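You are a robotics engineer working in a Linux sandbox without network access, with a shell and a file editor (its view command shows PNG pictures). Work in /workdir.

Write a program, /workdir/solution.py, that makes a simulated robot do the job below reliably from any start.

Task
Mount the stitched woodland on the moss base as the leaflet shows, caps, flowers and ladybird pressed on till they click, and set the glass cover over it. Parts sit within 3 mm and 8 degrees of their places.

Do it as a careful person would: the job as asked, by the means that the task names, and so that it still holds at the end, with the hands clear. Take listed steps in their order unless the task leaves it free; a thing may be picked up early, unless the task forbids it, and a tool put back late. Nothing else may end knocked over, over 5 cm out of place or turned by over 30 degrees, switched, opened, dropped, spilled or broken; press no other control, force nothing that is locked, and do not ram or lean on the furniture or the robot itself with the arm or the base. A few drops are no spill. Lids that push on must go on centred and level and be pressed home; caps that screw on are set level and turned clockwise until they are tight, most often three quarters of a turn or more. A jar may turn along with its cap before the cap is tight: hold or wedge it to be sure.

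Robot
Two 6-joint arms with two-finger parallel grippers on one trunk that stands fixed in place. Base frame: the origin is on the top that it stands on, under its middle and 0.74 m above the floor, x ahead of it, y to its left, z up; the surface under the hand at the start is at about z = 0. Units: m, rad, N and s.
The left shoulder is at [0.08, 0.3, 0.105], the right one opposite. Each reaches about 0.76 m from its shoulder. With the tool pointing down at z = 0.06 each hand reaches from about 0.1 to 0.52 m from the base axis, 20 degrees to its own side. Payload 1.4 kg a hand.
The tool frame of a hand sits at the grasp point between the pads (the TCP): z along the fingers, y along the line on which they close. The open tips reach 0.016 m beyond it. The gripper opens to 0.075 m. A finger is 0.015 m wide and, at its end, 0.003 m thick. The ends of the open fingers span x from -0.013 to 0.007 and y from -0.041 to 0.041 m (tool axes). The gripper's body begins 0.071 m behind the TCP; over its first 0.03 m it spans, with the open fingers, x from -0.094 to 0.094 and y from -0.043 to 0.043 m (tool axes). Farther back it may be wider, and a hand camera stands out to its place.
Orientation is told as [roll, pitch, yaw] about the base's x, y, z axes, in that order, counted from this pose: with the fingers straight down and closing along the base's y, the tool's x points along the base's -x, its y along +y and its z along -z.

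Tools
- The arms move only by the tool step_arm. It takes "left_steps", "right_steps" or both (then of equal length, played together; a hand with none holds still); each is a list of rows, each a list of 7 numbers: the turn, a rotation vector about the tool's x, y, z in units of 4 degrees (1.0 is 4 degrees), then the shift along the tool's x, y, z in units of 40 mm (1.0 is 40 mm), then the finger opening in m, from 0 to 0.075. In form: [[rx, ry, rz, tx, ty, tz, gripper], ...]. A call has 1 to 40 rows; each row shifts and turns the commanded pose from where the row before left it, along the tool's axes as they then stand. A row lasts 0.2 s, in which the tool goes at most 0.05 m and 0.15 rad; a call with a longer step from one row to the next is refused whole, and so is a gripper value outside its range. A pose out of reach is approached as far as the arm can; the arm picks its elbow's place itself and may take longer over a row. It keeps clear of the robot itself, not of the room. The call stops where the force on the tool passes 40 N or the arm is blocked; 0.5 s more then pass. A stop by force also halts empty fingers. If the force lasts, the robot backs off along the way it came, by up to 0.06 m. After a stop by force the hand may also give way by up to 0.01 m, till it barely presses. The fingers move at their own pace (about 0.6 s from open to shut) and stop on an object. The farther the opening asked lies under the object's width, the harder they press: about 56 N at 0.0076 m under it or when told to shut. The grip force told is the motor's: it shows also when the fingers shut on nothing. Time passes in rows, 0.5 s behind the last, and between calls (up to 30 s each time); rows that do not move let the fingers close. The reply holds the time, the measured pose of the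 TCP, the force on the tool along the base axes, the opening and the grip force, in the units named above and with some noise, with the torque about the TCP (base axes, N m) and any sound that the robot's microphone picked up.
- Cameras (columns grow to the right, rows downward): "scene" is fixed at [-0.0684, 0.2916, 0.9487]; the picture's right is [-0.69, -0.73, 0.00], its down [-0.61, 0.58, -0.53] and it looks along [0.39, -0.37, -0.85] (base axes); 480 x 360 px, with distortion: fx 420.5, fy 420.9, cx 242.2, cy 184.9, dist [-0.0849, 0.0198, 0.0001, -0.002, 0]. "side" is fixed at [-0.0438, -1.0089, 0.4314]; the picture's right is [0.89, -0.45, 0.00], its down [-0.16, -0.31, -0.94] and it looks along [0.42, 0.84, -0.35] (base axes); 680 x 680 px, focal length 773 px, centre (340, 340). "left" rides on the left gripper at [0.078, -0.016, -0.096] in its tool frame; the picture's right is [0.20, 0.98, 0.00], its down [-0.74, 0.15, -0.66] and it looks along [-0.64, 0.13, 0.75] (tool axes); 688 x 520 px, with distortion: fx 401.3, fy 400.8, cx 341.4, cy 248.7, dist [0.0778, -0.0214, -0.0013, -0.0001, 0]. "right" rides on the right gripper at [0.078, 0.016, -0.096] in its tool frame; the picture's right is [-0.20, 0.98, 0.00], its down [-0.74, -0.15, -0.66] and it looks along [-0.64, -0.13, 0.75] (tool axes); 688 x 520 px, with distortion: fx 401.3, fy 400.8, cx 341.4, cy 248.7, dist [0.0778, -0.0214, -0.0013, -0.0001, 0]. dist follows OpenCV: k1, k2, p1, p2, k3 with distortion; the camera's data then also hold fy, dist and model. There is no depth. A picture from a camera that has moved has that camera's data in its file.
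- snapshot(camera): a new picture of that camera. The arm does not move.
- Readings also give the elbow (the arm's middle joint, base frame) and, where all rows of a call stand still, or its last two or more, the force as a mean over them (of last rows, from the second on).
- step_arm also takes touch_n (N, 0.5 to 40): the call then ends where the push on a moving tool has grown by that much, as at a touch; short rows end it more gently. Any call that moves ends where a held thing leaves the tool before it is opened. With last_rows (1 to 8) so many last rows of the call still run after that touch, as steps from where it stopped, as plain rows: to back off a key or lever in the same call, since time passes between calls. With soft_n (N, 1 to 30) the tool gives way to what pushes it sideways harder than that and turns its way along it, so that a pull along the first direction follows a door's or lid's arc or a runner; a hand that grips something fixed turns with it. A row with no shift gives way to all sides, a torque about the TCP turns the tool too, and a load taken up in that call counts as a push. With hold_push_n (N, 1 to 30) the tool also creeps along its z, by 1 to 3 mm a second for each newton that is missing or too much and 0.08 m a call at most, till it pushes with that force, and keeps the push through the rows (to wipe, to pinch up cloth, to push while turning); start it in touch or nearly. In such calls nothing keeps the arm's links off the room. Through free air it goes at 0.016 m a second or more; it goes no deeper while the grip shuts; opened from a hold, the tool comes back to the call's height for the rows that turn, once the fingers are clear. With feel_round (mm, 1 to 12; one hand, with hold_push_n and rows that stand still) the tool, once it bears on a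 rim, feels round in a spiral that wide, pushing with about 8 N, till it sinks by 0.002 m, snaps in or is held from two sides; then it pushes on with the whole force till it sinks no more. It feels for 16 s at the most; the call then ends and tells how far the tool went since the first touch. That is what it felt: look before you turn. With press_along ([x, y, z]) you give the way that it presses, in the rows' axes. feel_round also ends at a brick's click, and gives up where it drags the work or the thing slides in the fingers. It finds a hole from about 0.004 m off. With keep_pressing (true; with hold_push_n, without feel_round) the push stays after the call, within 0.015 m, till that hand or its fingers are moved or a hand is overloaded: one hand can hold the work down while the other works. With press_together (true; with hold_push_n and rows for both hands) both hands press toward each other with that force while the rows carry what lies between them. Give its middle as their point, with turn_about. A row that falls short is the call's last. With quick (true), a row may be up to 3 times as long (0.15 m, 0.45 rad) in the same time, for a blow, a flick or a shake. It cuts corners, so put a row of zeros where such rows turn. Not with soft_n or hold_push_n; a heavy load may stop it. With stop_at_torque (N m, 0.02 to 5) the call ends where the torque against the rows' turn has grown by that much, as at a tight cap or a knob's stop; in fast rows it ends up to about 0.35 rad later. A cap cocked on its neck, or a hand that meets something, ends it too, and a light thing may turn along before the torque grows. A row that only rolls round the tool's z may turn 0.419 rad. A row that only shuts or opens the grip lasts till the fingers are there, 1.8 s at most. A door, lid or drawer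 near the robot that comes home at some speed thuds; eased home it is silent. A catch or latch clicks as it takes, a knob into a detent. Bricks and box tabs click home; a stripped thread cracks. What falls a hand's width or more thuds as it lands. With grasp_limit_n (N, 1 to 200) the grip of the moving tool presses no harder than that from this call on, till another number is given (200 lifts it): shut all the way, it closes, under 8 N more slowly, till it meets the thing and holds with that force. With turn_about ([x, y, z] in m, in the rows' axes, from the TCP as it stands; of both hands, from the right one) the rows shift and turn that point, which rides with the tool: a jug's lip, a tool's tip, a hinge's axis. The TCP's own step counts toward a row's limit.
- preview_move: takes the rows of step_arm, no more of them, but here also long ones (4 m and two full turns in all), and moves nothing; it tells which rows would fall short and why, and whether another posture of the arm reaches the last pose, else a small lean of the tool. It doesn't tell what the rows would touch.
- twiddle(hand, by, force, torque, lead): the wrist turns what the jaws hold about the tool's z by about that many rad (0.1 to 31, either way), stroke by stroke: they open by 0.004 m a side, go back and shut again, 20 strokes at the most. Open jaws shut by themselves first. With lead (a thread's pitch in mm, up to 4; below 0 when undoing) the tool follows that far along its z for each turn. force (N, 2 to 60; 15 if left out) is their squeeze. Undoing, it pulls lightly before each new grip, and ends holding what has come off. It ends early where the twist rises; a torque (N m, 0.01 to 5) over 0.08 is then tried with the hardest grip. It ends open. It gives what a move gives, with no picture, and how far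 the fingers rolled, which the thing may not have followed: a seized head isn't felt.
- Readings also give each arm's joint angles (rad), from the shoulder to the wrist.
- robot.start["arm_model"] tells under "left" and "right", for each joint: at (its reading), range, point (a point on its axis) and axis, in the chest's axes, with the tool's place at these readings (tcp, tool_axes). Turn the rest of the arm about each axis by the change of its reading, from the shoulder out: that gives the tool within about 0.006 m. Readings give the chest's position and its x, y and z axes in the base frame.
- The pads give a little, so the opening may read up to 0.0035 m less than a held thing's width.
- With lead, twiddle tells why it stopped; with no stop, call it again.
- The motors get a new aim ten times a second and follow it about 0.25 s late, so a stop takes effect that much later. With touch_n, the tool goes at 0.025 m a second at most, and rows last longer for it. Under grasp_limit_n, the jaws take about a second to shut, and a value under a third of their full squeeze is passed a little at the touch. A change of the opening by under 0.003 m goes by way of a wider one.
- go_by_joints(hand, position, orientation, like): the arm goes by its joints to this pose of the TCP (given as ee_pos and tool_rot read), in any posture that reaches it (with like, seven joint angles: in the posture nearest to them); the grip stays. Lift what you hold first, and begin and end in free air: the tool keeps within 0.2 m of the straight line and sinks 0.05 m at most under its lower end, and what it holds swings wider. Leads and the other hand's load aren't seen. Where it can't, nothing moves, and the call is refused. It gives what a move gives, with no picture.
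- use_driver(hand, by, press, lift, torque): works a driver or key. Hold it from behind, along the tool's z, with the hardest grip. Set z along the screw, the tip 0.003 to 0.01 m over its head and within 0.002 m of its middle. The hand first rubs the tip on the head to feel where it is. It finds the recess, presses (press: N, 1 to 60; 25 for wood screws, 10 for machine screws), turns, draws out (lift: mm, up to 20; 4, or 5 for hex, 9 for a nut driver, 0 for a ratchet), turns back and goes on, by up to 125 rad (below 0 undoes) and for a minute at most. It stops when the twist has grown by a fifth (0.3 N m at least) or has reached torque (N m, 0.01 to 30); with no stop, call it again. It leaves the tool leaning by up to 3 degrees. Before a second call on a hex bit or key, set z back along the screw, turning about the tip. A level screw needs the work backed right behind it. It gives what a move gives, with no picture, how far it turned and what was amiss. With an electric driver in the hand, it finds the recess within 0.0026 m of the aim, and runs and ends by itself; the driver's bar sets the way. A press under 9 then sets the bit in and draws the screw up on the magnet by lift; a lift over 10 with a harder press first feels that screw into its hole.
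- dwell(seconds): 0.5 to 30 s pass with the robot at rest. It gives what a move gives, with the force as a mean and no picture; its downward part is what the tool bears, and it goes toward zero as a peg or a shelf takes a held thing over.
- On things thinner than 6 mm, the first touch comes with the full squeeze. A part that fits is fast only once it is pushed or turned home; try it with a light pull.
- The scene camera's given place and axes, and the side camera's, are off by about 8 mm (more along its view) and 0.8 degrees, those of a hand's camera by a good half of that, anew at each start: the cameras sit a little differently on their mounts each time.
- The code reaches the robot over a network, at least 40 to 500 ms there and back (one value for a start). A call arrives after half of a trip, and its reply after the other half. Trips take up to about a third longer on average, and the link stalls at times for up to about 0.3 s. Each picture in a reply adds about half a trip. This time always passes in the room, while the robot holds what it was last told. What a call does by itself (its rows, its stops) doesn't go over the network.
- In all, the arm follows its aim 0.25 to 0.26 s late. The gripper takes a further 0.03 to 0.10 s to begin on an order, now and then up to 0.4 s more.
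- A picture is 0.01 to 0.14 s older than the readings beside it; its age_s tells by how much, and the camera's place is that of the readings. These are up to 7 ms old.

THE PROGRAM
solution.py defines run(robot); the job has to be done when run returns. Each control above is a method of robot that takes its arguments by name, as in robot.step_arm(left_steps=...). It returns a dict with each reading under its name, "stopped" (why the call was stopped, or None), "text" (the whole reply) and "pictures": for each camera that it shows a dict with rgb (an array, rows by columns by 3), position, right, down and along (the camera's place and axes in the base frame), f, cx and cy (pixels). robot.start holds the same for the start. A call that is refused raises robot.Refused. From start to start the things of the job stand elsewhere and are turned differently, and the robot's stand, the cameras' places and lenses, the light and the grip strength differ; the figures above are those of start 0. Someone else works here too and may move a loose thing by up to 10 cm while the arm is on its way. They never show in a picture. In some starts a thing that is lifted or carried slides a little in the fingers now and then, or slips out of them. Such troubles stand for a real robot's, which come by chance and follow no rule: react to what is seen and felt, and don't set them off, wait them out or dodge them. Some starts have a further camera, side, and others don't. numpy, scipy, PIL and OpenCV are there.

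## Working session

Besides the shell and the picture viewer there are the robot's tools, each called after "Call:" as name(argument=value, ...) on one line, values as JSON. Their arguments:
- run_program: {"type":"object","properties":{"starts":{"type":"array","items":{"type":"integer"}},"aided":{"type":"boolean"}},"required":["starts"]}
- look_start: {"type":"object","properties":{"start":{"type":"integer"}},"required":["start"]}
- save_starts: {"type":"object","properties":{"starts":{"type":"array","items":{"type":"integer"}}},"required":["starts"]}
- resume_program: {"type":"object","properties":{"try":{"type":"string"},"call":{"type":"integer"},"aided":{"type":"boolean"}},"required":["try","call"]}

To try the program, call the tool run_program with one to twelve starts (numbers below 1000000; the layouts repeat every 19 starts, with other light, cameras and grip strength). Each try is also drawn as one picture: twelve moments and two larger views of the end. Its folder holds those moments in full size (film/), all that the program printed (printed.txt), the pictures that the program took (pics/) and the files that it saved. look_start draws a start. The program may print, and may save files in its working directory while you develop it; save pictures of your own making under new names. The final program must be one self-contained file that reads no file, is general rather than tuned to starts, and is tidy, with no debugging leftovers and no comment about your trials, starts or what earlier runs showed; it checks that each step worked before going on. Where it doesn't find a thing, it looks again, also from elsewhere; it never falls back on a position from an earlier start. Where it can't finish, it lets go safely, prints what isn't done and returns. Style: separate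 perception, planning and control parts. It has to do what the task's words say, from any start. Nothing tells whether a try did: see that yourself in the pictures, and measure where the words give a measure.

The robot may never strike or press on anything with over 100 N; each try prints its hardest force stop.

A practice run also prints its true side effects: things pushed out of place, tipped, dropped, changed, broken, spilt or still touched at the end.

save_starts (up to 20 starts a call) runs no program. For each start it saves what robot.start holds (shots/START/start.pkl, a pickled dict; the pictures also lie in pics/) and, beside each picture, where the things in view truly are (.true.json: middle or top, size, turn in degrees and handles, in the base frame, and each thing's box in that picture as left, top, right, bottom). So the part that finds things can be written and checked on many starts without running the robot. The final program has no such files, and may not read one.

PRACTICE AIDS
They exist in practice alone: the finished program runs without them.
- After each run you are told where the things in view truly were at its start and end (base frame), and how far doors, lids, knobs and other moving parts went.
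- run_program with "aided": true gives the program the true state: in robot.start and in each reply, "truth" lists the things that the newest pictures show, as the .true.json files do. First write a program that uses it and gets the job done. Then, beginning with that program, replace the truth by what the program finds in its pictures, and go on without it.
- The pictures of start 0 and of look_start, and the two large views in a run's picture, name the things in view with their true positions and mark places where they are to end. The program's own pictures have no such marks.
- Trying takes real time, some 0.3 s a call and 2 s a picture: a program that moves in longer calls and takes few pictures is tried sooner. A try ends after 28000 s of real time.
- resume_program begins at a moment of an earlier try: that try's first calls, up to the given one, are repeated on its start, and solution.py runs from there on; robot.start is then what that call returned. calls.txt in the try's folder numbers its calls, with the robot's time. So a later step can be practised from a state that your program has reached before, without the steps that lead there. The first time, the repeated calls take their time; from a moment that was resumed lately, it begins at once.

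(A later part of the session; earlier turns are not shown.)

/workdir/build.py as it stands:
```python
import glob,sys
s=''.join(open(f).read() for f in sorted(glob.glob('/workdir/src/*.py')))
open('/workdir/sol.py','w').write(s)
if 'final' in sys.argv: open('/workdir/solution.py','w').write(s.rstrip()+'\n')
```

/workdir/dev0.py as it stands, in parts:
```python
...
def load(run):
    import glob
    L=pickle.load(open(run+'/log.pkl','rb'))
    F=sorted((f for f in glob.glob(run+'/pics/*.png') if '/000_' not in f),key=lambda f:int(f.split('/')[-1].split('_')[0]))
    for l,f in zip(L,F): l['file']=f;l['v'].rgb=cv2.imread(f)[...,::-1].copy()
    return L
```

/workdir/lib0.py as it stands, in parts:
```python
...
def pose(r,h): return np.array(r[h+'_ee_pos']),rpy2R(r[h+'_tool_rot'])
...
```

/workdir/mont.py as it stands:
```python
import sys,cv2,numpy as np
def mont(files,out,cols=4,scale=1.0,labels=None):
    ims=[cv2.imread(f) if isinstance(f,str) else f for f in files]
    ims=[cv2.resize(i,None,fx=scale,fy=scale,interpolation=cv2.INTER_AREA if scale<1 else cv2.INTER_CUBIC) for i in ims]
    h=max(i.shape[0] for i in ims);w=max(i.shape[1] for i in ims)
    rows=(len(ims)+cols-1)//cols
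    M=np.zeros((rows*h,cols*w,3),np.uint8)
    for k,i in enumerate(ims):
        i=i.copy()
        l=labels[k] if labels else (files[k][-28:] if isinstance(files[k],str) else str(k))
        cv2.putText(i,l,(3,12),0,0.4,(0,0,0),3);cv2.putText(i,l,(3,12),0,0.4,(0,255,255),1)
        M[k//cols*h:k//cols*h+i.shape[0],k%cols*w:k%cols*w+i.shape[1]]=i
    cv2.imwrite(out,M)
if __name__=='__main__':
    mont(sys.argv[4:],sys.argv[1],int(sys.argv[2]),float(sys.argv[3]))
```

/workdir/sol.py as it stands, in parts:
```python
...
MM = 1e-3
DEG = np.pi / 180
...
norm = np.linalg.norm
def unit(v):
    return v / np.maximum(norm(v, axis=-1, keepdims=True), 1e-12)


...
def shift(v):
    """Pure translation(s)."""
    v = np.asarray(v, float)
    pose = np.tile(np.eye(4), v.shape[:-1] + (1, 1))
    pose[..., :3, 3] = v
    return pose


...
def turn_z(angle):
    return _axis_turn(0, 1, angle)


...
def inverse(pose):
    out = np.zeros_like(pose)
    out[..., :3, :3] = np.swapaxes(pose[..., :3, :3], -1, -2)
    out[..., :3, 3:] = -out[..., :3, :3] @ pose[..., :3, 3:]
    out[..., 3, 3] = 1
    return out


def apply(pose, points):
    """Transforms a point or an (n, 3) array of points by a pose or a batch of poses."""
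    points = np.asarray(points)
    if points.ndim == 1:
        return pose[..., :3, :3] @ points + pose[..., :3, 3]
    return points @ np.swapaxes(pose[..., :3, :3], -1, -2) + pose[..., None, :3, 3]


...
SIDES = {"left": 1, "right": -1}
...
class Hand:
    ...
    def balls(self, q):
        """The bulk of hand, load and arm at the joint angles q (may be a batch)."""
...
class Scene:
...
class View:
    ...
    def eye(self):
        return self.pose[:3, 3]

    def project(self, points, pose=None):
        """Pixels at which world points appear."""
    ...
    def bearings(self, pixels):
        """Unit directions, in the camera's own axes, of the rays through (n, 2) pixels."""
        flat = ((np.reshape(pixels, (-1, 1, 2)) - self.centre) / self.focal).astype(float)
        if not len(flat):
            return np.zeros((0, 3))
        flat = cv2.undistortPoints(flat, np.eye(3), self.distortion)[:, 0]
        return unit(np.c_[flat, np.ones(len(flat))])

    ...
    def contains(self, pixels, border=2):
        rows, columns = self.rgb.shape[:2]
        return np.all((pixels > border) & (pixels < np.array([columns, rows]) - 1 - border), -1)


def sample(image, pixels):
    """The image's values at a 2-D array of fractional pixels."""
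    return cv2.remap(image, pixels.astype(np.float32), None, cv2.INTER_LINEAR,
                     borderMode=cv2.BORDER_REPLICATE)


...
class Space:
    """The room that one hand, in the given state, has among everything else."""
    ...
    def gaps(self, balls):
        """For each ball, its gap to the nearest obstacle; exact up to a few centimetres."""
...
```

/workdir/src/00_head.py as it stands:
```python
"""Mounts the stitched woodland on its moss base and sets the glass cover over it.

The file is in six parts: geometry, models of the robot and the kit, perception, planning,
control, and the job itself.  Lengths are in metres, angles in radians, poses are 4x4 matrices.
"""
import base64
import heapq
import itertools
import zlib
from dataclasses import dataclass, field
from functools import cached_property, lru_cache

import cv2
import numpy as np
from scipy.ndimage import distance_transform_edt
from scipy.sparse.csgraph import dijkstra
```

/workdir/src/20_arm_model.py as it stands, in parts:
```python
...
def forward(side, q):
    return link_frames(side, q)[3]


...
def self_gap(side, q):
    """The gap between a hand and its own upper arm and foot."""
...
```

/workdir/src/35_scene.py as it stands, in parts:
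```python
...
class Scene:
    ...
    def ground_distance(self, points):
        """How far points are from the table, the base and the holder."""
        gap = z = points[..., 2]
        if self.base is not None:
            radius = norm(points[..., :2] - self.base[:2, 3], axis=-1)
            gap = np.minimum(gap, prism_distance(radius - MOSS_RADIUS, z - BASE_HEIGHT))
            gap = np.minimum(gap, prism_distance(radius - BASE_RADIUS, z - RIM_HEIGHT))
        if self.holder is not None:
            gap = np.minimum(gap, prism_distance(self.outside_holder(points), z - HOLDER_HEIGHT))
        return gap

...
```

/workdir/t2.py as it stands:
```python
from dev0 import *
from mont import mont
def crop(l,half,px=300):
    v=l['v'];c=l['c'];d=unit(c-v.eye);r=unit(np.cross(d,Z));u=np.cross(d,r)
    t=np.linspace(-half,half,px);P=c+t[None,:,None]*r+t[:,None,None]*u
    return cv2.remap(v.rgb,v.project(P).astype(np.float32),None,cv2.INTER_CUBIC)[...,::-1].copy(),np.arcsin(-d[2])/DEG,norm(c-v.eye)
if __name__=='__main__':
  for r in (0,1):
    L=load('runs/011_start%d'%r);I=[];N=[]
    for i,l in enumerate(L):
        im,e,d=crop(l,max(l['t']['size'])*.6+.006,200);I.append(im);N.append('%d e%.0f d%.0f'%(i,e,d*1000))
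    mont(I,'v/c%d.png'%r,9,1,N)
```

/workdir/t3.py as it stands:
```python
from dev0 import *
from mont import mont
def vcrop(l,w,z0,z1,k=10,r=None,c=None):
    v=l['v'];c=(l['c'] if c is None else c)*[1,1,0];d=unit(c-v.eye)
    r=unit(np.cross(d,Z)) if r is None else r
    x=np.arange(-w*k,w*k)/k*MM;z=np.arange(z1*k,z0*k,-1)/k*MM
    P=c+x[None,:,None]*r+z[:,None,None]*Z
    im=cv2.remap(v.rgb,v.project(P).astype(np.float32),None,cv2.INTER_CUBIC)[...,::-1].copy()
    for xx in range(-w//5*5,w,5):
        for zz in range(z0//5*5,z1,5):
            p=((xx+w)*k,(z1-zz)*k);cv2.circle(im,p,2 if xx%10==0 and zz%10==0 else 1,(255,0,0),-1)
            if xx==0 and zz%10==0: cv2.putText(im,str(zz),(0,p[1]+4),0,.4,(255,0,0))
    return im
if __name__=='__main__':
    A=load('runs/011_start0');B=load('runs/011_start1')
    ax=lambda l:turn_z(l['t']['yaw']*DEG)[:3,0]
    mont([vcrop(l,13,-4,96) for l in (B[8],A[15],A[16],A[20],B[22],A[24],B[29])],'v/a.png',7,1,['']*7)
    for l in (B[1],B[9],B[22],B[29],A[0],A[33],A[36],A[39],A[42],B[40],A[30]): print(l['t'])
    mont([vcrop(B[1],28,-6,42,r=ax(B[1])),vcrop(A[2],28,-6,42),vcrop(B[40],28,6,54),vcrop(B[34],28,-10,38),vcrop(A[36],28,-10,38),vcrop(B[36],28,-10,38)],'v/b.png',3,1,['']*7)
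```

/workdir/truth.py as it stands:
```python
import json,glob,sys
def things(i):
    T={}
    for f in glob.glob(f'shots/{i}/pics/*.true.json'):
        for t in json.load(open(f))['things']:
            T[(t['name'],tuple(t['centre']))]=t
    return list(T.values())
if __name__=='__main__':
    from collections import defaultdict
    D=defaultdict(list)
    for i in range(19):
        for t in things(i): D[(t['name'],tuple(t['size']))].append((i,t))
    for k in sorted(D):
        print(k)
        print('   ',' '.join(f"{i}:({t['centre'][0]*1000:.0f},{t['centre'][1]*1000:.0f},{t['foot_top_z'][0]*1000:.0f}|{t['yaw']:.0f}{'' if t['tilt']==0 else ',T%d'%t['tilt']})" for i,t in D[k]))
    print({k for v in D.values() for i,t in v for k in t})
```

```bash
cd /workdir && cat > t4.py <<'E'
from t3 import *
from t2 import crop
def ld(r):
    L=pickle.load(open(r+'/log.pkl','rb'))
    for l in L: l['v'].rgb=l['rgb']
    return L
A=ld('runs/012_start0');B=ld('runs/012_start5')
if __name__=='__main__':
  I=[];N=[]
  for l in A+B:
    im,e,d=crop(l,{'ladybird':.025,'flower':.025,'base':.13,'knob':.06}[l['tag']],300);I.append(im);N.append('e%.0f d%.0f'%(e,d*1000))
  mont(I,'v/a.png',6,1,N)
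  R=pickle.load(open('runs/012_start1/prev.pkl','rb'))
  for Q,t in R[:8]: print(self_gap(1,Q).min().round(3),t[:500])
E
python3 t4.py
```

```text
0.112 every row is in reach
0.006 every row is in reach
0.062 every row is in reach
0.058 every row is in reach
0.034 every row is in reach
0.055 every row is in reach
0.004 every row is in reach
-0.018 left hand would fall short: row 39, 40 (row 39: the arm would meet the robot's body; short by 0.005 m and 0.105 rad; no clear posture reaches the last pose from here; it does with the tool turned by [0.14, -0.07, 0.209] rad about the base axes)
```

View /workdir/v/a.png

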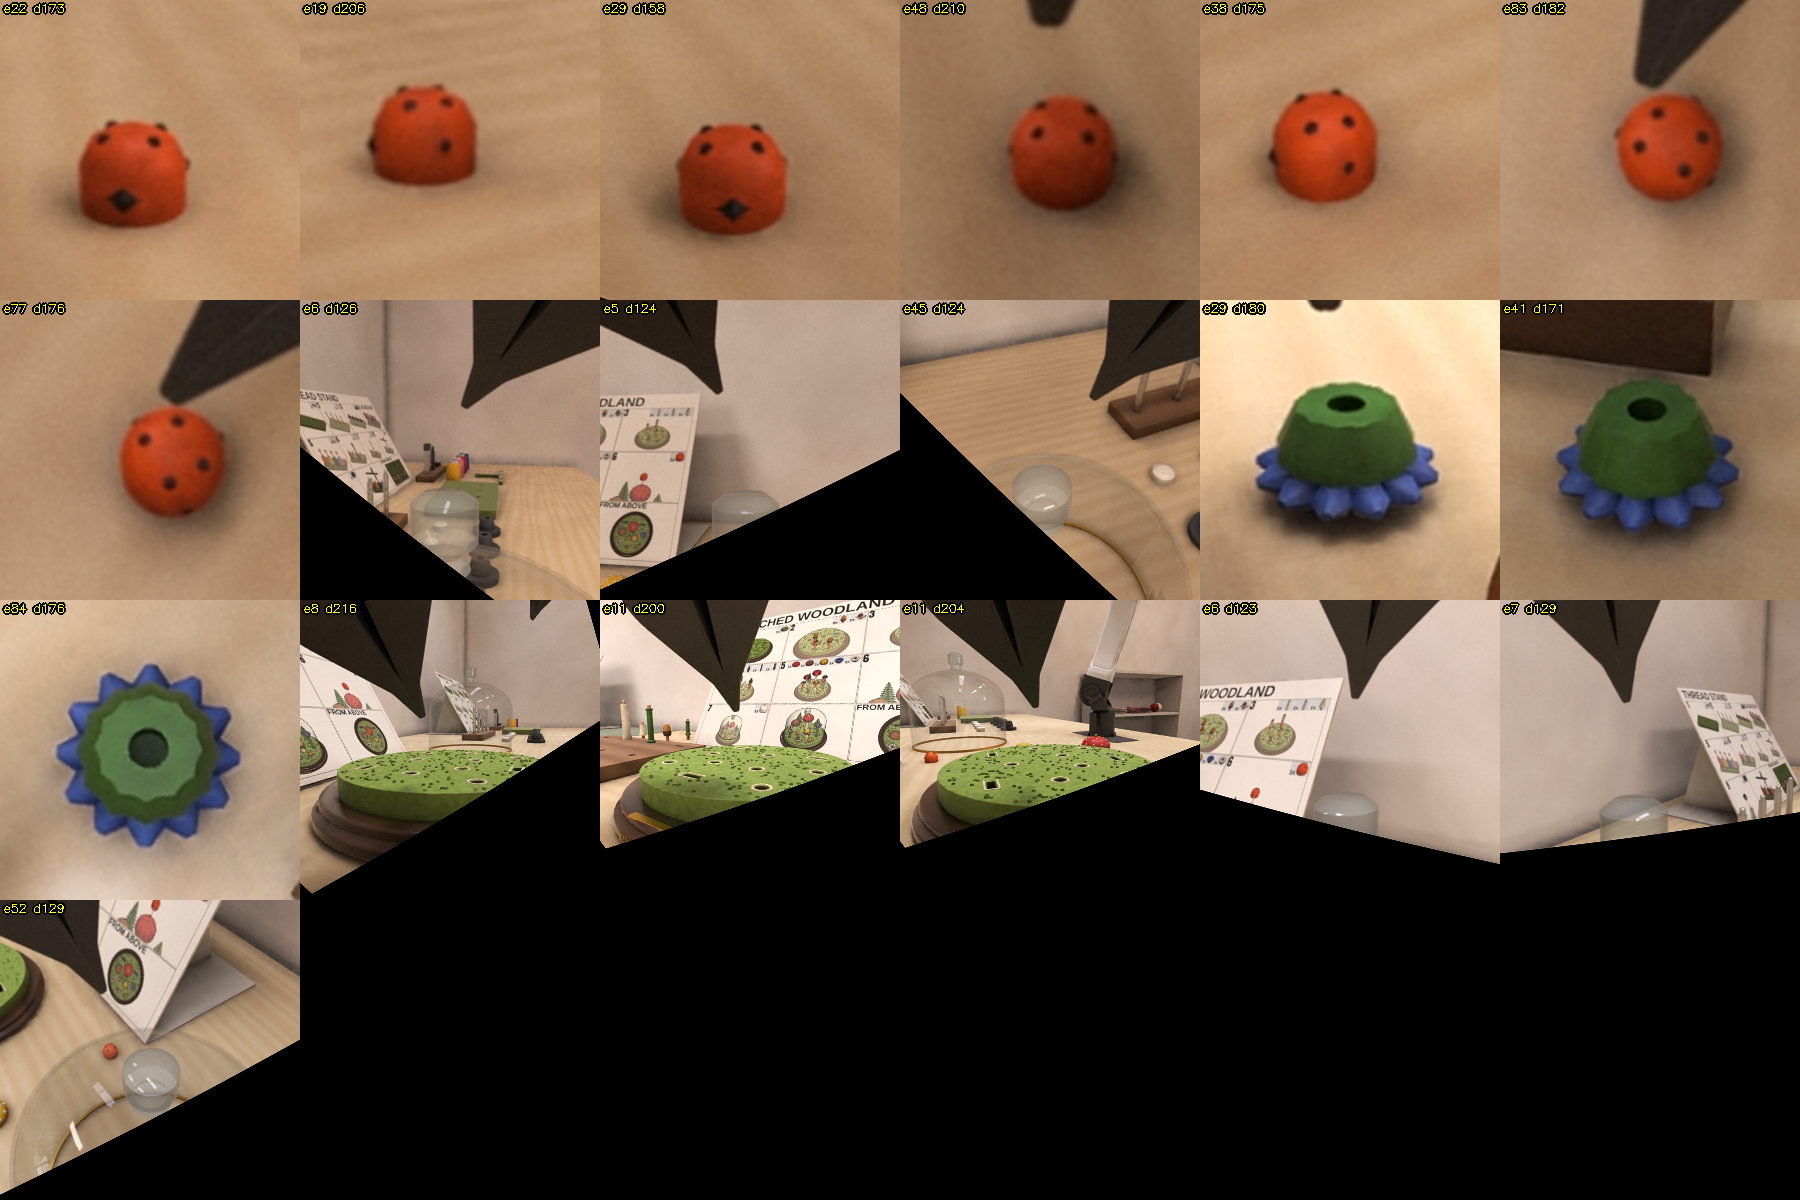

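```bash
cd /workdir && cat > t5.py <<'E'
from t4 import *
R=pickle.load(open('runs/012_start1/prev.pkl','rb'));F=[];ok=[]
for Q,t in R:
    m=re.search(r'\(row (\d+): ([^;]*)',t)
    if m: q=Q[int(m.group(1))];F.append((self_gap(1,q).round(3),q,forward(1,q)[:3,3],m.group(2)[:40]))
    else: ok.append(self_gap(1,Q).min())
for f in sorted(F,key=lambda f:-f[0])[:14]: print(*f)
print(len(F),np.sort(ok)[:10])
I=[vcrop(l,115,-5,45,6) for l in B if l['tag']=='base'][::2]
A0=load('runs/011_start0');l=A0[31]
t=[t for t in l['truth'] if t['name']=='glass cover'];print(t,l['c'],l['t']['centre'])
c=l['c']+np.array(t[0]['centre'])-l['t']['centre']
cv2.imwrite('v/a.png',np.vstack(I+[vcrop(l,115,70,190,6,c=c)]))
E
python3 t5.py
```

```text
0.172 [-1.206  0.23   2.265  0.415  0.274 -1.075] [ 0.178  0.012 -0.04 ] the arm would meet the robot's body
0.17 [-1.887 -0.162  2.128  0.234  0.583  0.198] [ 0.039 -0.082  0.169] the arm would meet the robot's body
0.16 [-1.496 -0.491  2.044  0.702 -0.663 -0.766] [-0.046  0.027  0.26 ] the arm would meet the robot's body
0.155 [-1.363  0.206  2.428  0.184 -0.432  1.033] [ 0.087 -0.002 -0.057] the arm would meet the robot's body
0.146 [-1.607  0.426  1.801  1.176  0.318  0.933] [0.135 0.02  0.037] the arm would meet the robot's body
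0.132 [-1.787 -0.294  1.744  1.164 -0.717 -0.559] [-0.115  0.093  0.269] the arm would meet the robot's body
0.12 [-1.967 -0.713  2.336  0.243  0.05   0.109] [-0.048  0.007  0.24 ] the arm would meet the robot's body
0.109 [-1.435  0.56   1.964  1.216 -0.035  0.88 ] [ 0.114  0.114 -0.02 ] the arm would meet the robot's body
0.109 [-1.672  0.1    2.606  0.374  0.294  1.332] [ 0.128  0.084 -0.05 ] the arm would meet the robot's body
0.108 [-1.199 -0.034  2.611  0.434 -1.048  1.702] [0.027 0.047 0.002] the arm would meet the robot's body
0.108 [-1.38   0.324  2.265  0.41  -0.426 -0.118] [ 0.039  0.019 -0.049] the arm would meet the robot's body
0.107 [-1.394 -0.282  2.609  0.442 -0.653  1.366] [0.037 0.05  0.015] the arm would meet the robot's body
0.105 [-1.568  0.409  2.428  0.583  0.384  1.598] [ 0.164  0.102 -0.072] the arm would meet the robot's body
0.098 [-1.591  0.514  1.716  1.244  0.151 -0.263] [0.068 0.038 0.019] the arm would meet the robot's body
90 [-0.047 -0.04  -0.038 -0.022 -0.021 -0.018 -0.017 -0.015 -0.013 -0.012]
[{'name': 'glass cover', 'centre': [0.298, -0.427, 0.091], 'size': [0.19, 0.19, 0.181], 'yaw': 55.0, 'tilt': 0, 'foot_top_z': [0.0, 0.181]}] [ 0.243 -0.504  0.091] [0.243, -0.502, 0.091]
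```

View /workdir/v/a.png

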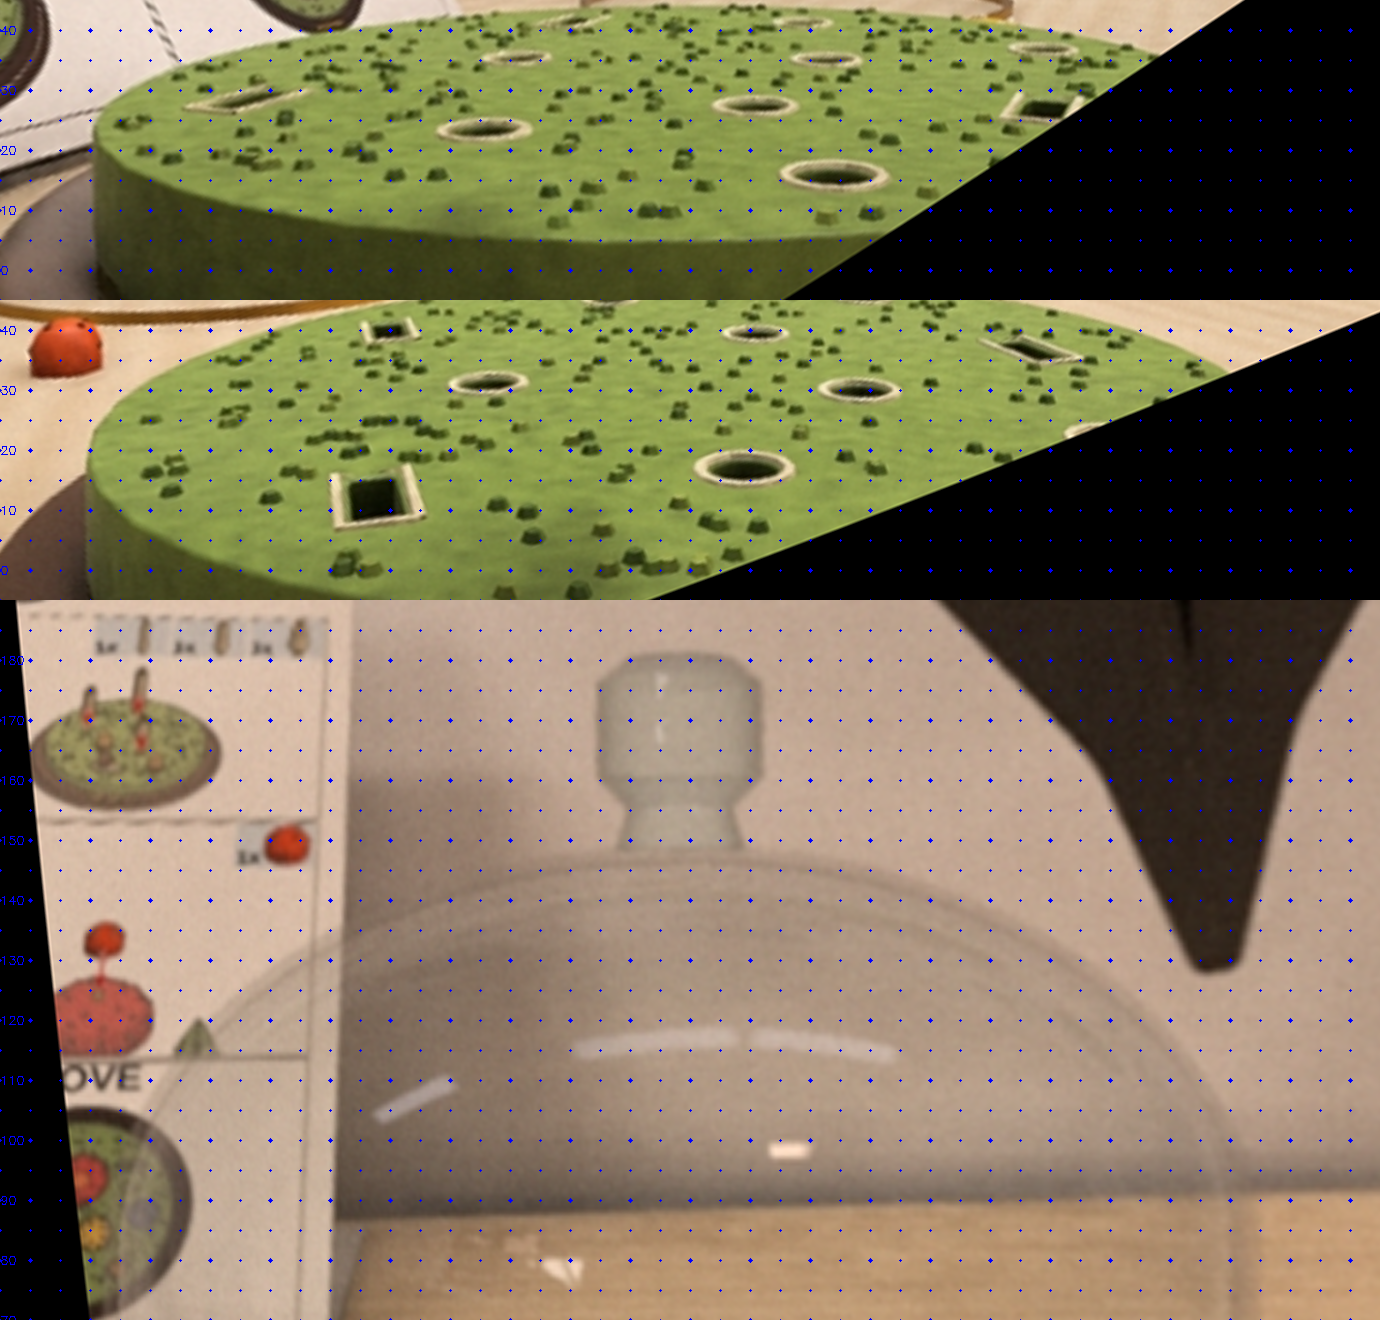

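```bash
cd /workdir && cat > t5.py <<'E'
from dev0 import *
R=pickle.load(open('runs/012_start1/prev.pkl','rb'));F=[];ok=[]
S=Scene();h=S.hands['left'];h.opening=0;sp=Space(S,h,other=None)
for Q,t in R:
    m=re.search(r'\(row (\d+): ([^;]*)',t)
    if m: q=Q[int(m.group(1))];g=sp.gaps(h.balls(q));F.append((self_gap(1,q).round(3),g.min().round(3),g.argmin(),q,forward(1,q)[:3,3],m.group(2)[:40]))
for f in sorted(F,key=lambda f:-min(f[:2]))[:10]: print(*f)
L=load('runs/011_start1')
for i in (36,37,38,39):
    l=L[i];q=l['v'].q-l['err'];g=sp.gaps(h.balls(l['v'].q));b=h.balls(l['v'].q)
    print(q,g.min(),g.argmin(),len(g),b[g.argmin()],(norm(b[:,:2]-[.313,.246],axis=1)-b[:,3]).min(),(norm(b[:,:2]-[.187,-.105],axis=1)-b[:,3]).min(),[t['centre'] for t in l['truth'] if t['name']=='moss base'])
E
python3 t5.py
```

```text
0.04 0.03 21 [ 1.355 -0.021  2.34   1.326  0.508 -0.994] [0.034 0.408 0.05 ] the arm would meet the robot's body
0.028 0.026 20 [-0.945  0.027  2.579  1.273 -0.881 -0.644] [-0.016  0.158  0.094] the arm would meet the robot's body
0.023 0.015 41 [-0.827 -0.376  2.884  0.613 -1.193 -1.604] [0.015 0.096 0.094] the arm would meet the robot's body
0.016 0.014 53 [-0.895 -0.662  2.768  0.893 -0.559 -1.797] [0.048 0.116 0.051] the arm would meet the robot's body
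0.012 0.032 1 [ 1.613 -0.126  2.321  1.261 -0.255  0.676] [0.071 0.414 0.053] the arm would meet the robot's body
0.012 0.009 62 [ 2.032 -0.322  2.638  0.544 -1.162  0.475] [0.117 0.511 0.07 ] the arm would meet the robot's body
0.007 0.009 45 [-0.524 -0.265  2.67   1.043 -0.581 -0.521] [0.06  0.174 0.038] the arm would meet the robot's body
0.008 0.003 74 [-1.886 -0.151  2.564  1.186 -0.374 -0.803] [-0.046  0.266  0.042] the arm would meet the robot's body
0.022 0.003 21 [-1.576 -0.806  2.76   0.787 -0.592  1.062] [-0.002  0.15   0.029] the arm would meet the robot's body
0.002 0.003 62 [-1.459 -0.801  2.71   0.512  0.318  0.337] [0.148 0.108 0.066] the arm would meet the robot's body
[ 0.112  0.002  2.357  1.418 -0.834  1.407] 0.019858880623936336 62 75 [0.139 0.351 0.087 0.024] 0.0246328729269661 0.30547316507502287 [[0.313, 0.246, 0.017]]
[-2.277 -0.256  2.468  1.434  0.642 -1.465] 0.028065710560520665 17 75 [0.035 0.218 0.124 0.015] 0.18701258182470798 0.26446849527375316 [[0.313, 0.246, 0.017]]
[-2.048 -0.439  2.489  1.378  0.761 -1.632] 0.032393952826317476 45 75 [0.062 0.224 0.143 0.018] 0.18395266520691939 0.24826358760812167 [[0.313, 0.246, 0.017]]
[ 0.152 -0.03   2.315  0.643  0.865 -0.44 ] 0.03216013729079209 21 75 [0.275 0.452 0.034 0.002] 0.03840714910169979 0.3726194081272931 [[0.336, 0.282, 0.017]]
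```

```bash
cd /workdir
cat > src/30_kit.py <<'E'
# =============================================================================================
# Models: the kit
# =============================================================================================

# The base's frame lies on the moss, x to the right and y to the back as seen from its name plate.
BASE_HEIGHT, PLINTH_HEIGHT, HOLDER_HEIGHT = 0.034, 0.018, 0.018
BASE_RADIUS, MOSS_RADIUS, COVER_RADIUS = 0.106, 0.089, 0.094
SOCKETS = MM * np.array([[-50.2, 8.4, 0], [-55.7, -41.3, 0], [0.2, 32.7, 0], [-23.1, -20.1, 0],
                         [17.6, -18.7, 0], [59.1, -1.5, 0], [41.7, -52.3, 0], [-45.1, 52.1, 0],
                         [44.3, 45.1, 0], [-10.3, -58.7, 0]])
FIRST_SLOT = 7
PEG_LENGTH = 12 * MM

MATERIALS = ("other", "table", "holder", "base", "robot", "knob", "brass", "wood", "stalk", "stem",
             "collar", "dark frond", "light frond", "nut", "husk", "shell", "snail", "red", "brown",
             "yellow", "ladybird", "calyx", "white", "blue")
MATERIAL = {name: index for index, name in enumerate(MATERIALS)}


def lathe(material, *profile):
    """A convex, round piece from (radius, z) pairs in mm."""
    angles = np.arange(24) * np.pi / 12
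    return MATERIAL[material], MM * np.array([[r * np.cos(a), r * np.sin(a), z]
                                              for r, z in profile for a in angles])


def slab(material, *corners):
    """A convex piece from (x, y, z) corners in mm, mirrored in y."""
    return MATERIAL[material], MM * np.array([[x, s * y, z] for x, y, z in corners for s in (1, -1)])


def block(material, *corners):
    """A convex piece from (x, y, z) corners in mm, mirrored in x and y."""
    return slab(material, *[(s * x, y, z) for x, y, z in corners for s in (1, -1)])


def dome(material, radius, wall, height):
    return lathe(material, (radius, 0), *[(radius * np.cos(a), wall + (height - wall) * np.sin(a))
                                          for a in np.linspace(0, np.pi / 2, 7)])


@dataclass(eq=False)
class Shape:
    """A stack of convex pieces (material, corners); its frame is at its foot, with z up."""
    kind: str
    pieces: list

    @cached_property
    def corners(self):
        return np.vstack([corners for _, corners in self.pieces])

    @cached_property
    def height(self):
        return self.corners[:, 2].max()

    @cached_property
    def balls(self):
        """A few balls that together fill the shape and stand out from it only a little."""
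        balls = []
        for _, corners in self.pieces:
            hull = ConvexHull(corners)
            pitch = max(1.5 * MM, (hull.volume / 900) ** (1 / 3))
            axes = [np.linspace(low, high, 2 * int((high - low) / pitch / 2) + 3)
                    for low, high in zip(corners.min(0), corners.max(0))]
            points = np.vstack([np.stack(np.meshgrid(*axes), -1).reshape(-1, 3), corners])
            depth = -(points @ hull.equations[:, :3].T + hull.equations[:, 3]).max(1)
            points, radii = points[depth > -1e-6], depth[depth > -1e-6] + 0.6 * pitch
            covers = cdist(points, points) < radii[:, None] + 0.6 * pitch
            while covers.size:
                best = covers.sum(1).argmax()
                balls.append([*points[best], radii[best]])
                covers = covers[:, ~covers[best]]
        return np.array(balls)


ROUND_PEG = lathe("wood", (3, 0), (4, 1), (4, 12))
FLAT_PEG = block("wood", (6.2, 1.8, 0), (7, 2.5, 0.8), (7, 2.5, 12))


def stud(height):
    return lathe("wood", (3, height - 7), (3, height - 1), (2.1, height))


def stalk_shape(height):
    return Shape("stalk", [ROUND_PEG, lathe("stalk", (8.3, 12), (8.5, 14), (8.2, 17), (6.7, 25)),
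                           lathe("stalk", (6.7, 25), (6.5, height - 7)), stud(height)])


def stem_shape(height):
    return Shape("stem", [ROUND_PEG, lathe("stem", (7, 12), (7, 15), (4.9, 18)),
                          lathe("stem", (4.9, 18), (4.9, height - 11)),
                          lathe("stem", (4.9, height - 11), (6.6, height - 8.7), (6.6, height - 7)),
                          stud(height)])


def fern_shape(frond, height):
    return Shape("fern", [
        FLAT_PEG,
        block("collar", (8.2, 4.2, 12), (10, 4.4, 13.7), (8.4, 6, 13.7), (10, 4.4, 22.6),
              (8.4, 6, 22.6), (8.2, 4.2, 24.3)),
        block(frond, (2.5, 2, 24.3), (8, 2.5, 31), (15, 0.5, 35), (2.5, 2.3, height - 6),
              (1, 1, height))])


def acorn_shape():
    return Shape("acorn", [ROUND_PEG, lathe("husk", (6.2, 12), (9.7, 17), (9.7, 24)),
                           lathe("nut", (8.4, 24), (8.4, 32), (6.3, 38.8), (1.2, 42))])


def snail_shape():
    return Shape("snail", [
        FLAT_PEG,
        slab("snail", (-20, 0.5, 14), (-14, 2, 12), (-13, 4.5, 14.7), (-10, 2, 18), (0, 4, 12),
             (0, 7, 15.3), (4, 3, 19), (14, 3, 12), (14, 5.6, 15.3), (15, 2.5, 18), (20, 1.5, 15.3)),
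        slab("shell", (-11.7, 3.5, 26), (-10.8, 3.5, 30), (-8, 3.5, 33.7), (-3.5, 3.3, 35.8),
             (2, 3.3, 34.8), (5.8, 3.3, 31.3), (7.3, 3.3, 27.5), (-1, 3.3, 20), (-4.5, 3.5, 19),
             (-8.5, 3.5, 19.8), (-11, 3.5, 22.3), (-7, 6.7, 23), (-7, 6.7, 29), (0, 6.7, 31),
             (3, 6.7, 27))])


def cap_shape(colour, radius, height, *more):
    return Shape("cap", [dome(colour, radius, 8, height), *more])


def flower_shape(colour):
    return Shape("flower", [lathe("calyx", (8.7, 0), (12, 10.5)),
                            lathe(colour, (12, 10.5), (14.3, 12.5), (11, 14.5), (3.5, 17))])


def ladybird_shape():
    return Shape("ladybird", [lathe("ladybird", (9, 0), (9, 7.5), (7.6, 10.3), (4.5, 12.6),
                                    (0, 13.3))])


def cover_shape():
    return Shape("cover", [dome("other", 95, 90, 148),
                           lathe("knob", (9, 156), (13.5, 160), (13.5, 177), (8, 181))])


@dataclass(eq=False)
class Part:
    name: str
    shape: Shape
    seat: object = None              # a socket's index, or the name of the part it is pressed on
    pose: np.ndarray = None


def make_kit():
    """The parts in the order of the leaflet."""
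    return [Part("inner acorn", acorn_shape(), 3), Part("outer acorn", acorn_shape(), 6),
            Part("snail", snail_shape(), 9),
            Part("short stalk", stalk_shape(45), 4), Part("medium stalk", stalk_shape(65), 0),
            Part("tall stalk", stalk_shape(87), 2),
            Part("tall fern", fern_shape("dark frond", 99), 7),
            Part("short fern", fern_shape("light frond", 81), 8),
            Part("short stem", stem_shape(53), 1), Part("tall stem", stem_shape(79), 5),
            Part("yellow cap", cap_shape("yellow", 17, 17.5), "short stalk"),
            Part("white flower", flower_shape("white"), "short stem"),
            Part("brown cap", cap_shape("brown", 21, 20), "medium stalk"),
            Part("blue flower", flower_shape("blue"), "tall stem"),
            Part("red cap", cap_shape("red", 26, 23, lathe("brass", (2.2, 23), (2.2, 26.2), (1.4, 27))),
                 "tall stalk"),
            Part("ladybird", ladybird_shape(), "red cap"),
            Part("cover", cover_shape())]


E
sed -i 's/RIM_HEIGHT/PLINTH_HEIGHT/' src/35_scene.py
sed -i 's/^from scipy.sparse.csgraph import dijkstra/&\nfrom scipy.spatial import ConvexHull\nfrom scipy.spatial.distance import cdist/' src/00_head.py
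python3 build.py; cat > t6.py <<'E'
from dev0 import *
from mont import mont
import truth
t=time.time();print([(p.name,len(p.shape.balls)) for p in make_kit()],time.time()-t)
CC=pickle.load(open('CC.pkl','rb'));I=[]
for n in (0,1,3,7):
    C=CC['runs/006_start%d'%n];b=C.truth;W=C.base@inverse(shift([*b['centre'][:2],.034])@turn_z((b['yaw']-.4)*DEG))
    sy=[t for t in truth.things(n) if t['name']=='tall toadstool stalk'][0]['centre'][1]
    x=np.arange(.85,-.15,-.002);y=np.arange(sy+.6,sy-1.2,-.002)
    P=np.stack(np.broadcast_arrays(x[:,None],y[None],0.),-1);P[(abs(P[...,0]-.325)<.14)&(abs(P[...,1]-sy)<.16),2]=.018;P=apply(W,P)
    St=[]
    for v in C.views:
        if v.tag!='survey': continue
        v.rgb=cv2.imread(v.file);px=v.project(P);ok=v.contains(px)&((P-v.eye)@v.pose[:3,2]>.05)&(abs(px[...,0]-341)>.85*(px[...,1]-150))
        St.append(np.where(ok[...,None],sample(v.rgb,px),np.nan).astype(np.float16))
    St=np.sort(np.array(St),0);k=(~np.isnan(St)).sum(0)//2;I.append(np.nan_to_num(np.take_along_axis(St,k[None],0)[0]).astype(np.uint8))
mont(I,'v/a.png',2)
E
python3 t6.py
```

```text
[('inner acorn', 37), ('outer acorn', 37), ('snail', 45), ('short stalk', 44), ('medium stalk', 45), ('tall stalk', 47), ('tall fern', 69), ('short fern', 66), ('short stem', 48), ('tall stem', 44), ('yellow cap', 24), ('white flower', 74), ('brown cap', 26), ('blue flower', 74), ('red cap', 30), ('ladybird', 19), ('cover', 26)] 0.5681638717651367
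```

View /workdir/v/a.png

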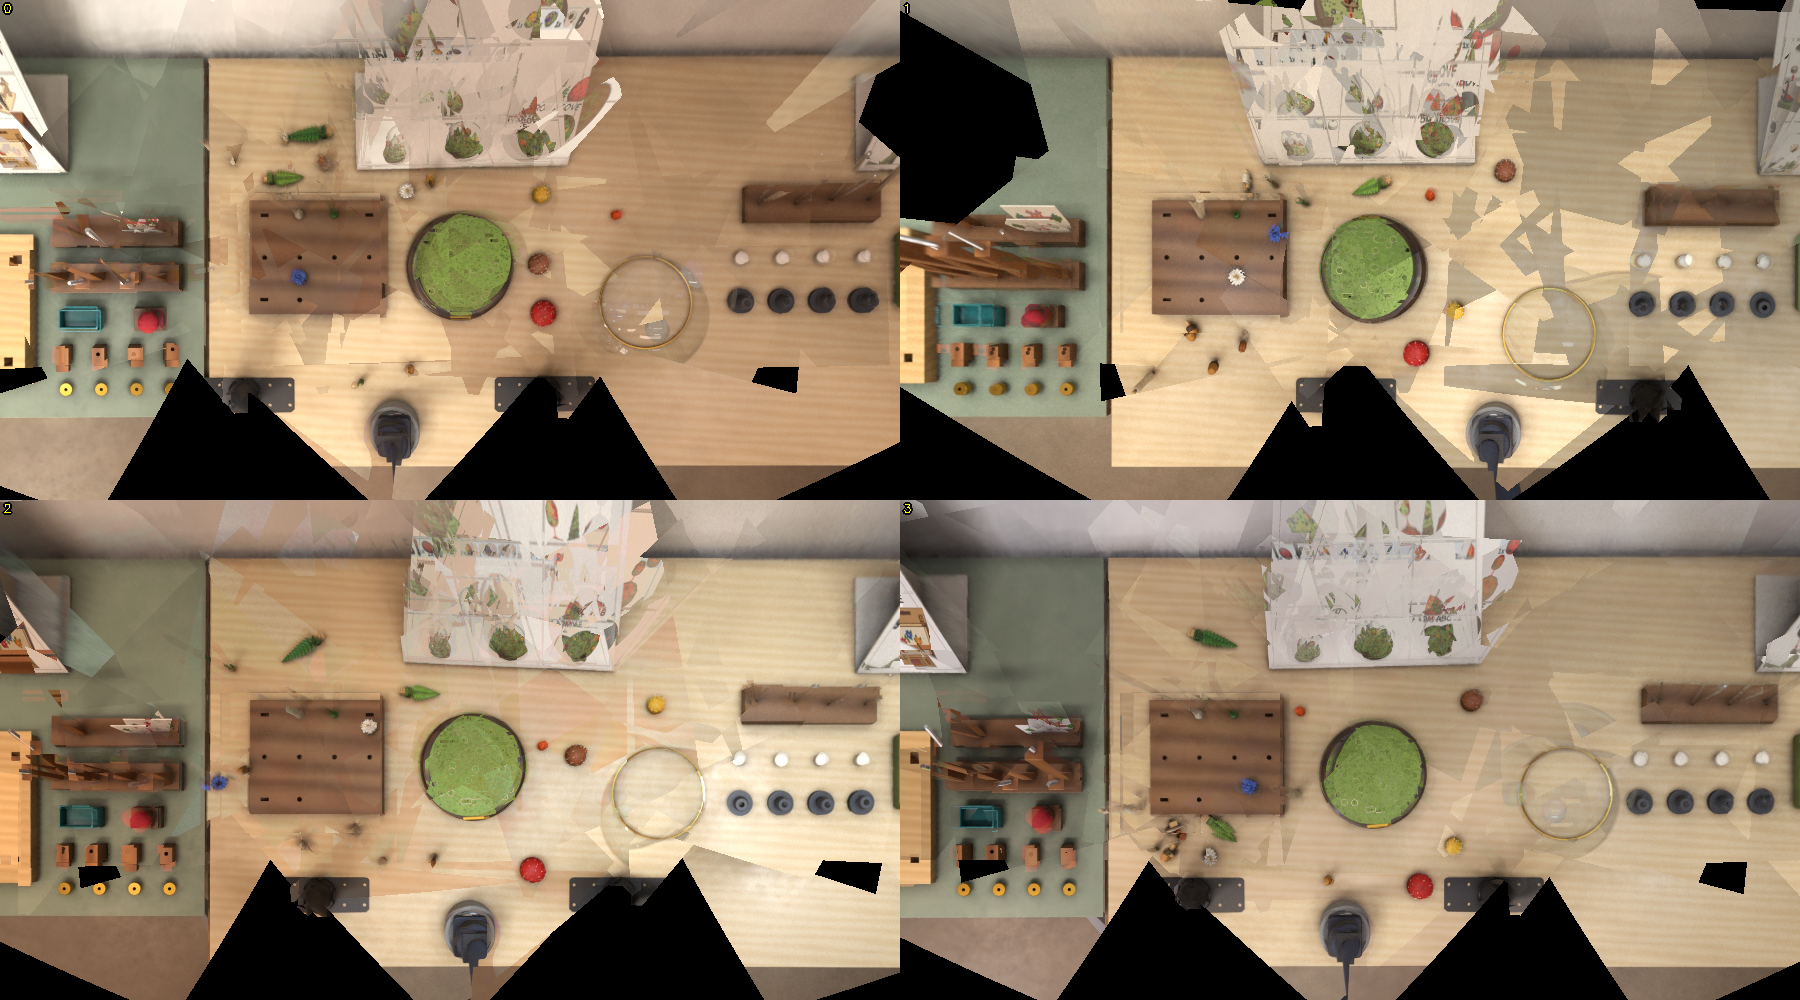

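```bash
cd /workdir && df -h . | tail -1 && mkdir -p nn && cat > nn/lab1.py <<'E'
"""round-1 labels of real backgrounds: parts are ignored"""
import sys;sys.path.insert(0,'/workdir')
from dev0 import *
import truth
from mont import mont
BG,DARK,IGN=24,25,255
CC=pickle.load(open('CC.pkl','rb'))
def hull(v,P,shape=(520,688)):
    m=np.zeros(shape,np.uint8);loc=(P-v.eye)@v.pose[:3,:3];z=loc[:,2]
    if (z<.02).any():
        a,b=loc[z>=.02],loc[z<.02]
        if not len(a): return m>0
        t=(a[:,None,2:]-.02)/(a[:,None,2:]-b[None,:,2:]);loc=np.vstack([a,(a[:,None]+(b[None]-a[:,None])*t).reshape(-1,3)])
    h=cv2.convexHull((loc[:,:2]/loc[:,2:]).astype(np.float32))[:,0];h=np.concatenate([np.linspace(a,b,12) for a,b in zip(h,np.roll(h,-1,0))])
    px=v.project(np.c_[h,np.ones(len(h))],np.eye(4));cv2.fillPoly(m,[np.rint(px).astype(np.int32)],1);return m>0
def er(m,k): return cv2.erode(m.astype(np.uint8),cv2.getStructuringElement(2,(2*k+1,)*2))>0
def di(m,k): return cv2.dilate(m.astype(np.uint8),cv2.getStructuringElement(2,(2*k+1,)*2))>0
def box(x,y,z): return np.array(list(itertools.product(x,y,z)),float)
def cyl(c,r,z): return np.array([[c[0]+r*np.cos(a),c[1]+r*np.sin(a),h] for a in np.arange(32)*np.pi/16 for h in z])
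def code(im): im=im.astype(np.int32)>>3;return im[...,0]<<10|im[...,1]<<5|im[...,2]
def like(codes,share):
    h=np.bincount(np.concatenate(codes),minlength=32768).astype(float);o=np.argsort(-h);k=np.searchsorted(np.cumsum(h[o]),share*h.sum());m=np.zeros(32768,bool);m[o[:k]]=1;return m
PAL=np.array([[60,60,60],[200,180,140],[110,70,50],[120,190,60],[0,0,0],[0,255,255],[255,200,0],[255,0,255],[255,255,255],[0,255,0],[0,90,90],[0,120,0],[170,255,80],[255,140,0],[90,0,120],[200,90,90],[150,150,255],[255,0,0],[150,60,0],[255,255,0],[255,100,160],[0,200,150],[220,220,255],[0,0,255],[130,130,130],[30,30,90]]+[[255,120,120]]*230,np.uint8)
if __name__=='__main__':
  out=open('nn/real1.u8','wb');fing=[];show=[];cnt=0
  for run,C in CC.items():
    n=int(run.split('start')[1]);b=C.truth;W=C.base@inverse(shift([*b['centre'][:2],.034])@turn_z((b['yaw']-.4)*DEG))
    T=truth.things(n);sy=[t for t in T if t['name']=='tall toadstool stalk'][0]['centre'][1]
    V=[v for v in C.views if v.opening<.004]
    for v in V: v.rgb=cv2.imread(v.file)[...,::-1].copy()
    if run in('runs/006_start0','runs/006_start1'): V+=[l['v'] for l in load('runs/011_start%d'%n)[:30 if n==0 else 39]]
    for v in V: v.pose=inverse(W)@v.pose
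    P=np.stack(np.broadcast_arrays(np.arange(0,.7,.003)[:,None],np.arange(sy-.85,sy+.2,.003)[None],.006),-1);St=[]
    for v in V:
        px=v.project(P);ok=v.contains(px)&((P-v.eye)@v.pose[:3,2]>.05)&(abs(px[...,0]-341)>.85*(px[...,1]-150))&(unit(v.eye-P)[...,2]>.3)
        St.append(np.where(ok[...,None],sample(v.rgb,px),np.nan).astype(np.float32))
    St=np.array(St);seen=(~np.isnan(St[...,0])).sum(0)+.5
    red=((St[...,0]>2.3*St[...,1])&(St[...,0]>2.8*St[...,2])&(St[...,0]>110)).sum(0)/seen
    for t in T:
        if t['name']=='toadstool cap': red[norm(P[...,:2]-t['centre'][:2],axis=-1)<t['size'][0]/2+.012]=0
    red=cv2.blur(red,(5,5));lb=P.reshape(-1,3)[red.argmax()]
    sat=np.nan_to_num(np.nanmedian(np.log((St[:,177:184,:,1]+9)/(St[:,177:184,:,2]+9)),(0,1)),nan=.3);w=133
    cs=np.r_[0,np.cumsum(sat)];i=np.arange(10,len(sat)-w-10);i=i[np.argmax(2*cs[i]-cs[i-10]-cs[i+10]+cs[i+w+10]-2*cs[i+w]+cs[i+w-10])];ly=P[0,i,1]
    print(run,len(T),len(V),lb,red.max().round(2),(ly-sy).round(3));del St
    T=T+[dict(name='ladybird',centre=lb,size=[.03]*3,foot_top_z=[0,.014],tilt=0)]
    for hand in SIDES:
        U=[v for v in V if v.hand==hand]
        mx=np.sort(np.array([v.rgb.max(-1) for v in U]),0)[-3];_,lab=cv2.connectedComponents((mx<.5*(np.median(mx[300:400,300:320])+np.median(mx[140:180,300:380]))).astype(np.uint8));fm=lab==lab[350,310]
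        fm=er(di(fm,9),9)
        B=U[0].bearings(np.stack(np.meshgrid(np.arange(688.),np.arange(520.)),-1)).reshape(520,688,3).astype(np.float32);G=[]
        for v in U:
            r=B@v.pose[:3,:3].T;p=v.eye+r*(-v.eye[2]/np.minimum(r[...,2:],-1e-3));x,y=p[...,0],p[...,1]-sy
            ign=np.zeros((520,688),bool)
            for t in T:
                c=t['centre'];z=np.array(t['foot_top_z'])+[-.004,.005]
                if t['name']=='moss base': base=hull(v,cyl(c,.106,[0,.014]))|hull(v,cyl(c,.089,[0,.034]))
                elif t['name']=='glass cover': ign|=di(abs(norm(p[...,:2]-c[:2],axis=-1)-.094)<.014,3)|hull(v,cyl(c,.024,[.14,.19]))
                elif 'fern' in t['name'] or t['tilt']>30: ign|=hull(v,cyl(c,max(t['size'])/2+.008 if t['tilt']>30 else .024,z))
                else: ign|=hull(v,cyl(c,t['size'][0]/2+.008,z))
            g=dict(ign=di(ign,2),base=base,holder=hull(v,box([.224,.45],[sy-.17,sy+.1],[0,.018]))&~base,
              leaf=hull(v,np.array([[xx,yy,zz] for xx,zz in((.535,.01),(.68,.23)) for yy in(ly+.025,ly+.375)]))&(v.eye[0]<.52+.68*v.eye[2]),zone=hull(v,box([.5,.74],[ly-.03,ly+.43],[0,.1]))|hull(v,box([.6,.74],[ly-.03,ly+.43],[0,.26]))|(y<-.8)|(y>.18)|(x>.72)|(x<.11),
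              table=(x>-.07)&(x<.72)&(y<.17)&(y>-1.6),wide=(x>-.11)&(x<.76)&(y<.21),green=(x>0)&(x<.75)&(y>.17)&(y<1.5),sure=(x>.45)&(x<.7)&(y>.2)&(y<.45)|(x>.03)&(x<.7)&(y>.2)&(y<.23),code=code(cv2.GaussianBlur(v.rgb,(0,0),1)).astype(np.uint16))
            G.append(g)
        free=lambda g:~(g['ign']|di(fm,4)|g['base'])
        lt=like([g['code'][free(g)&g['table']&~g['zone']&~g['holder']&(g['code']>>10>12)] for g in G],.985);lh=like([g['code'][free(g)&g['holder']] for g in G],.99);lb_=like([g['code'][g['base']&~fm] for g in G],.995)
        for v,g in zip(U,G):
            f=cv2.GaussianBlur(v.rgb,(0,0),1).astype(np.float32)+9;dark=f.max(-1)<110
            tc=np.flatnonzero(lt);tc=np.median(np.c_[tc>>10,tc>>5&31,tc&31]*8+13.,0);gr=np.log(f[...,1]/f[...,0]*tc[0]/tc[1]);gb=np.log(f[...,1]/f[...,2]*tc[2]/tc[1])
            ist=er(di(lt[g['code']],1),1);isg=er(di((gr>.17)&(gr<.45)&(gb>-.2)&(gb<.05)&(f[...,1]>70),1),1)&g['green']
            L=np.where(g['zone'],np.where(dark,DARK,0),BG).astype(np.uint8)
            L[di(ist&g['wide']|isg,3)]=BG;L[g['sure']]=BG;L[er(ist&g['table']|isg,1)]=1;L[g['leaf']]=0
            for k,c,lk in(('holder',2,lh),('base',3,lb_)): L[di(g[k],6)]=BG;L[er(g[k],2)&er(di(lk[g['code']],2),2)&~(er(ist,1)&~er(g[k],12))]=c
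            L[di(fm,2)]=BG;L[g['ign']]=IGN;L[er(fm,1)]=4
            out.write(np.dstack([v.rgb,L]).tobytes());cnt+=1
            if cnt%47==0: show+=[v.rgb[...,::-1],PAL[L][...,::-1]]
    for v in V: v.rgb=None
  print(cnt);mont(show[:24],'v/a.png',6,.42)
E
time python3 nn/lab1.py 2>&1 | grep -v Warn | tail -22
```

```text
/dev/vda        252G  2.1G   80G   3% /
runs/004_start17 16 48 [ 0.555 -0.299  0.006] 0.55 -0.463
runs/004_start2 16 48 [ 0.468 -0.326  0.006] 0.88 -0.553
runs/004_start4 16 48 [0.468 0.037 0.006] 0.8 -0.556
runs/006_start0 16 68 [ 0.42  -0.441  0.006] 0.88 -0.445
runs/006_start1 16 77 [0.459 0.13  0.006] 0.84 -0.454
runs/006_start11 16 38 [0.39  0.122 0.006] 0.75 -0.433
runs/006_start12 16 38 [0.069 0.145 0.006] 0.8 -0.484
runs/006_start13 16 38 [0.339 0.106 0.006] 0.85 -0.424
runs/006_start14 16 38 [ 0.378 -0.194  0.006] 0.83 -0.727
runs/006_start16 16 38 [ 0.462 -0.192  0.006] 0.93 -0.244
runs/006_start18 16 38 [0.456 0.109 0.006] 0.83 -0.424
runs/006_start3 16 38 [ 0.357 -0.144  0.006] 0.79 -0.409
runs/006_start5 16 38 [ 0.438 -0.177  0.006] 0.85 -0.433
runs/006_start6 16 38 [ 0.354 -0.261  0.006] 0.74 -0.454
runs/006_start7 16 38 [0.426 0.088 0.006] 0.85 -0.328
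669
real	1m39.686s
user	1m37.169s
sys	0m2.187s
```

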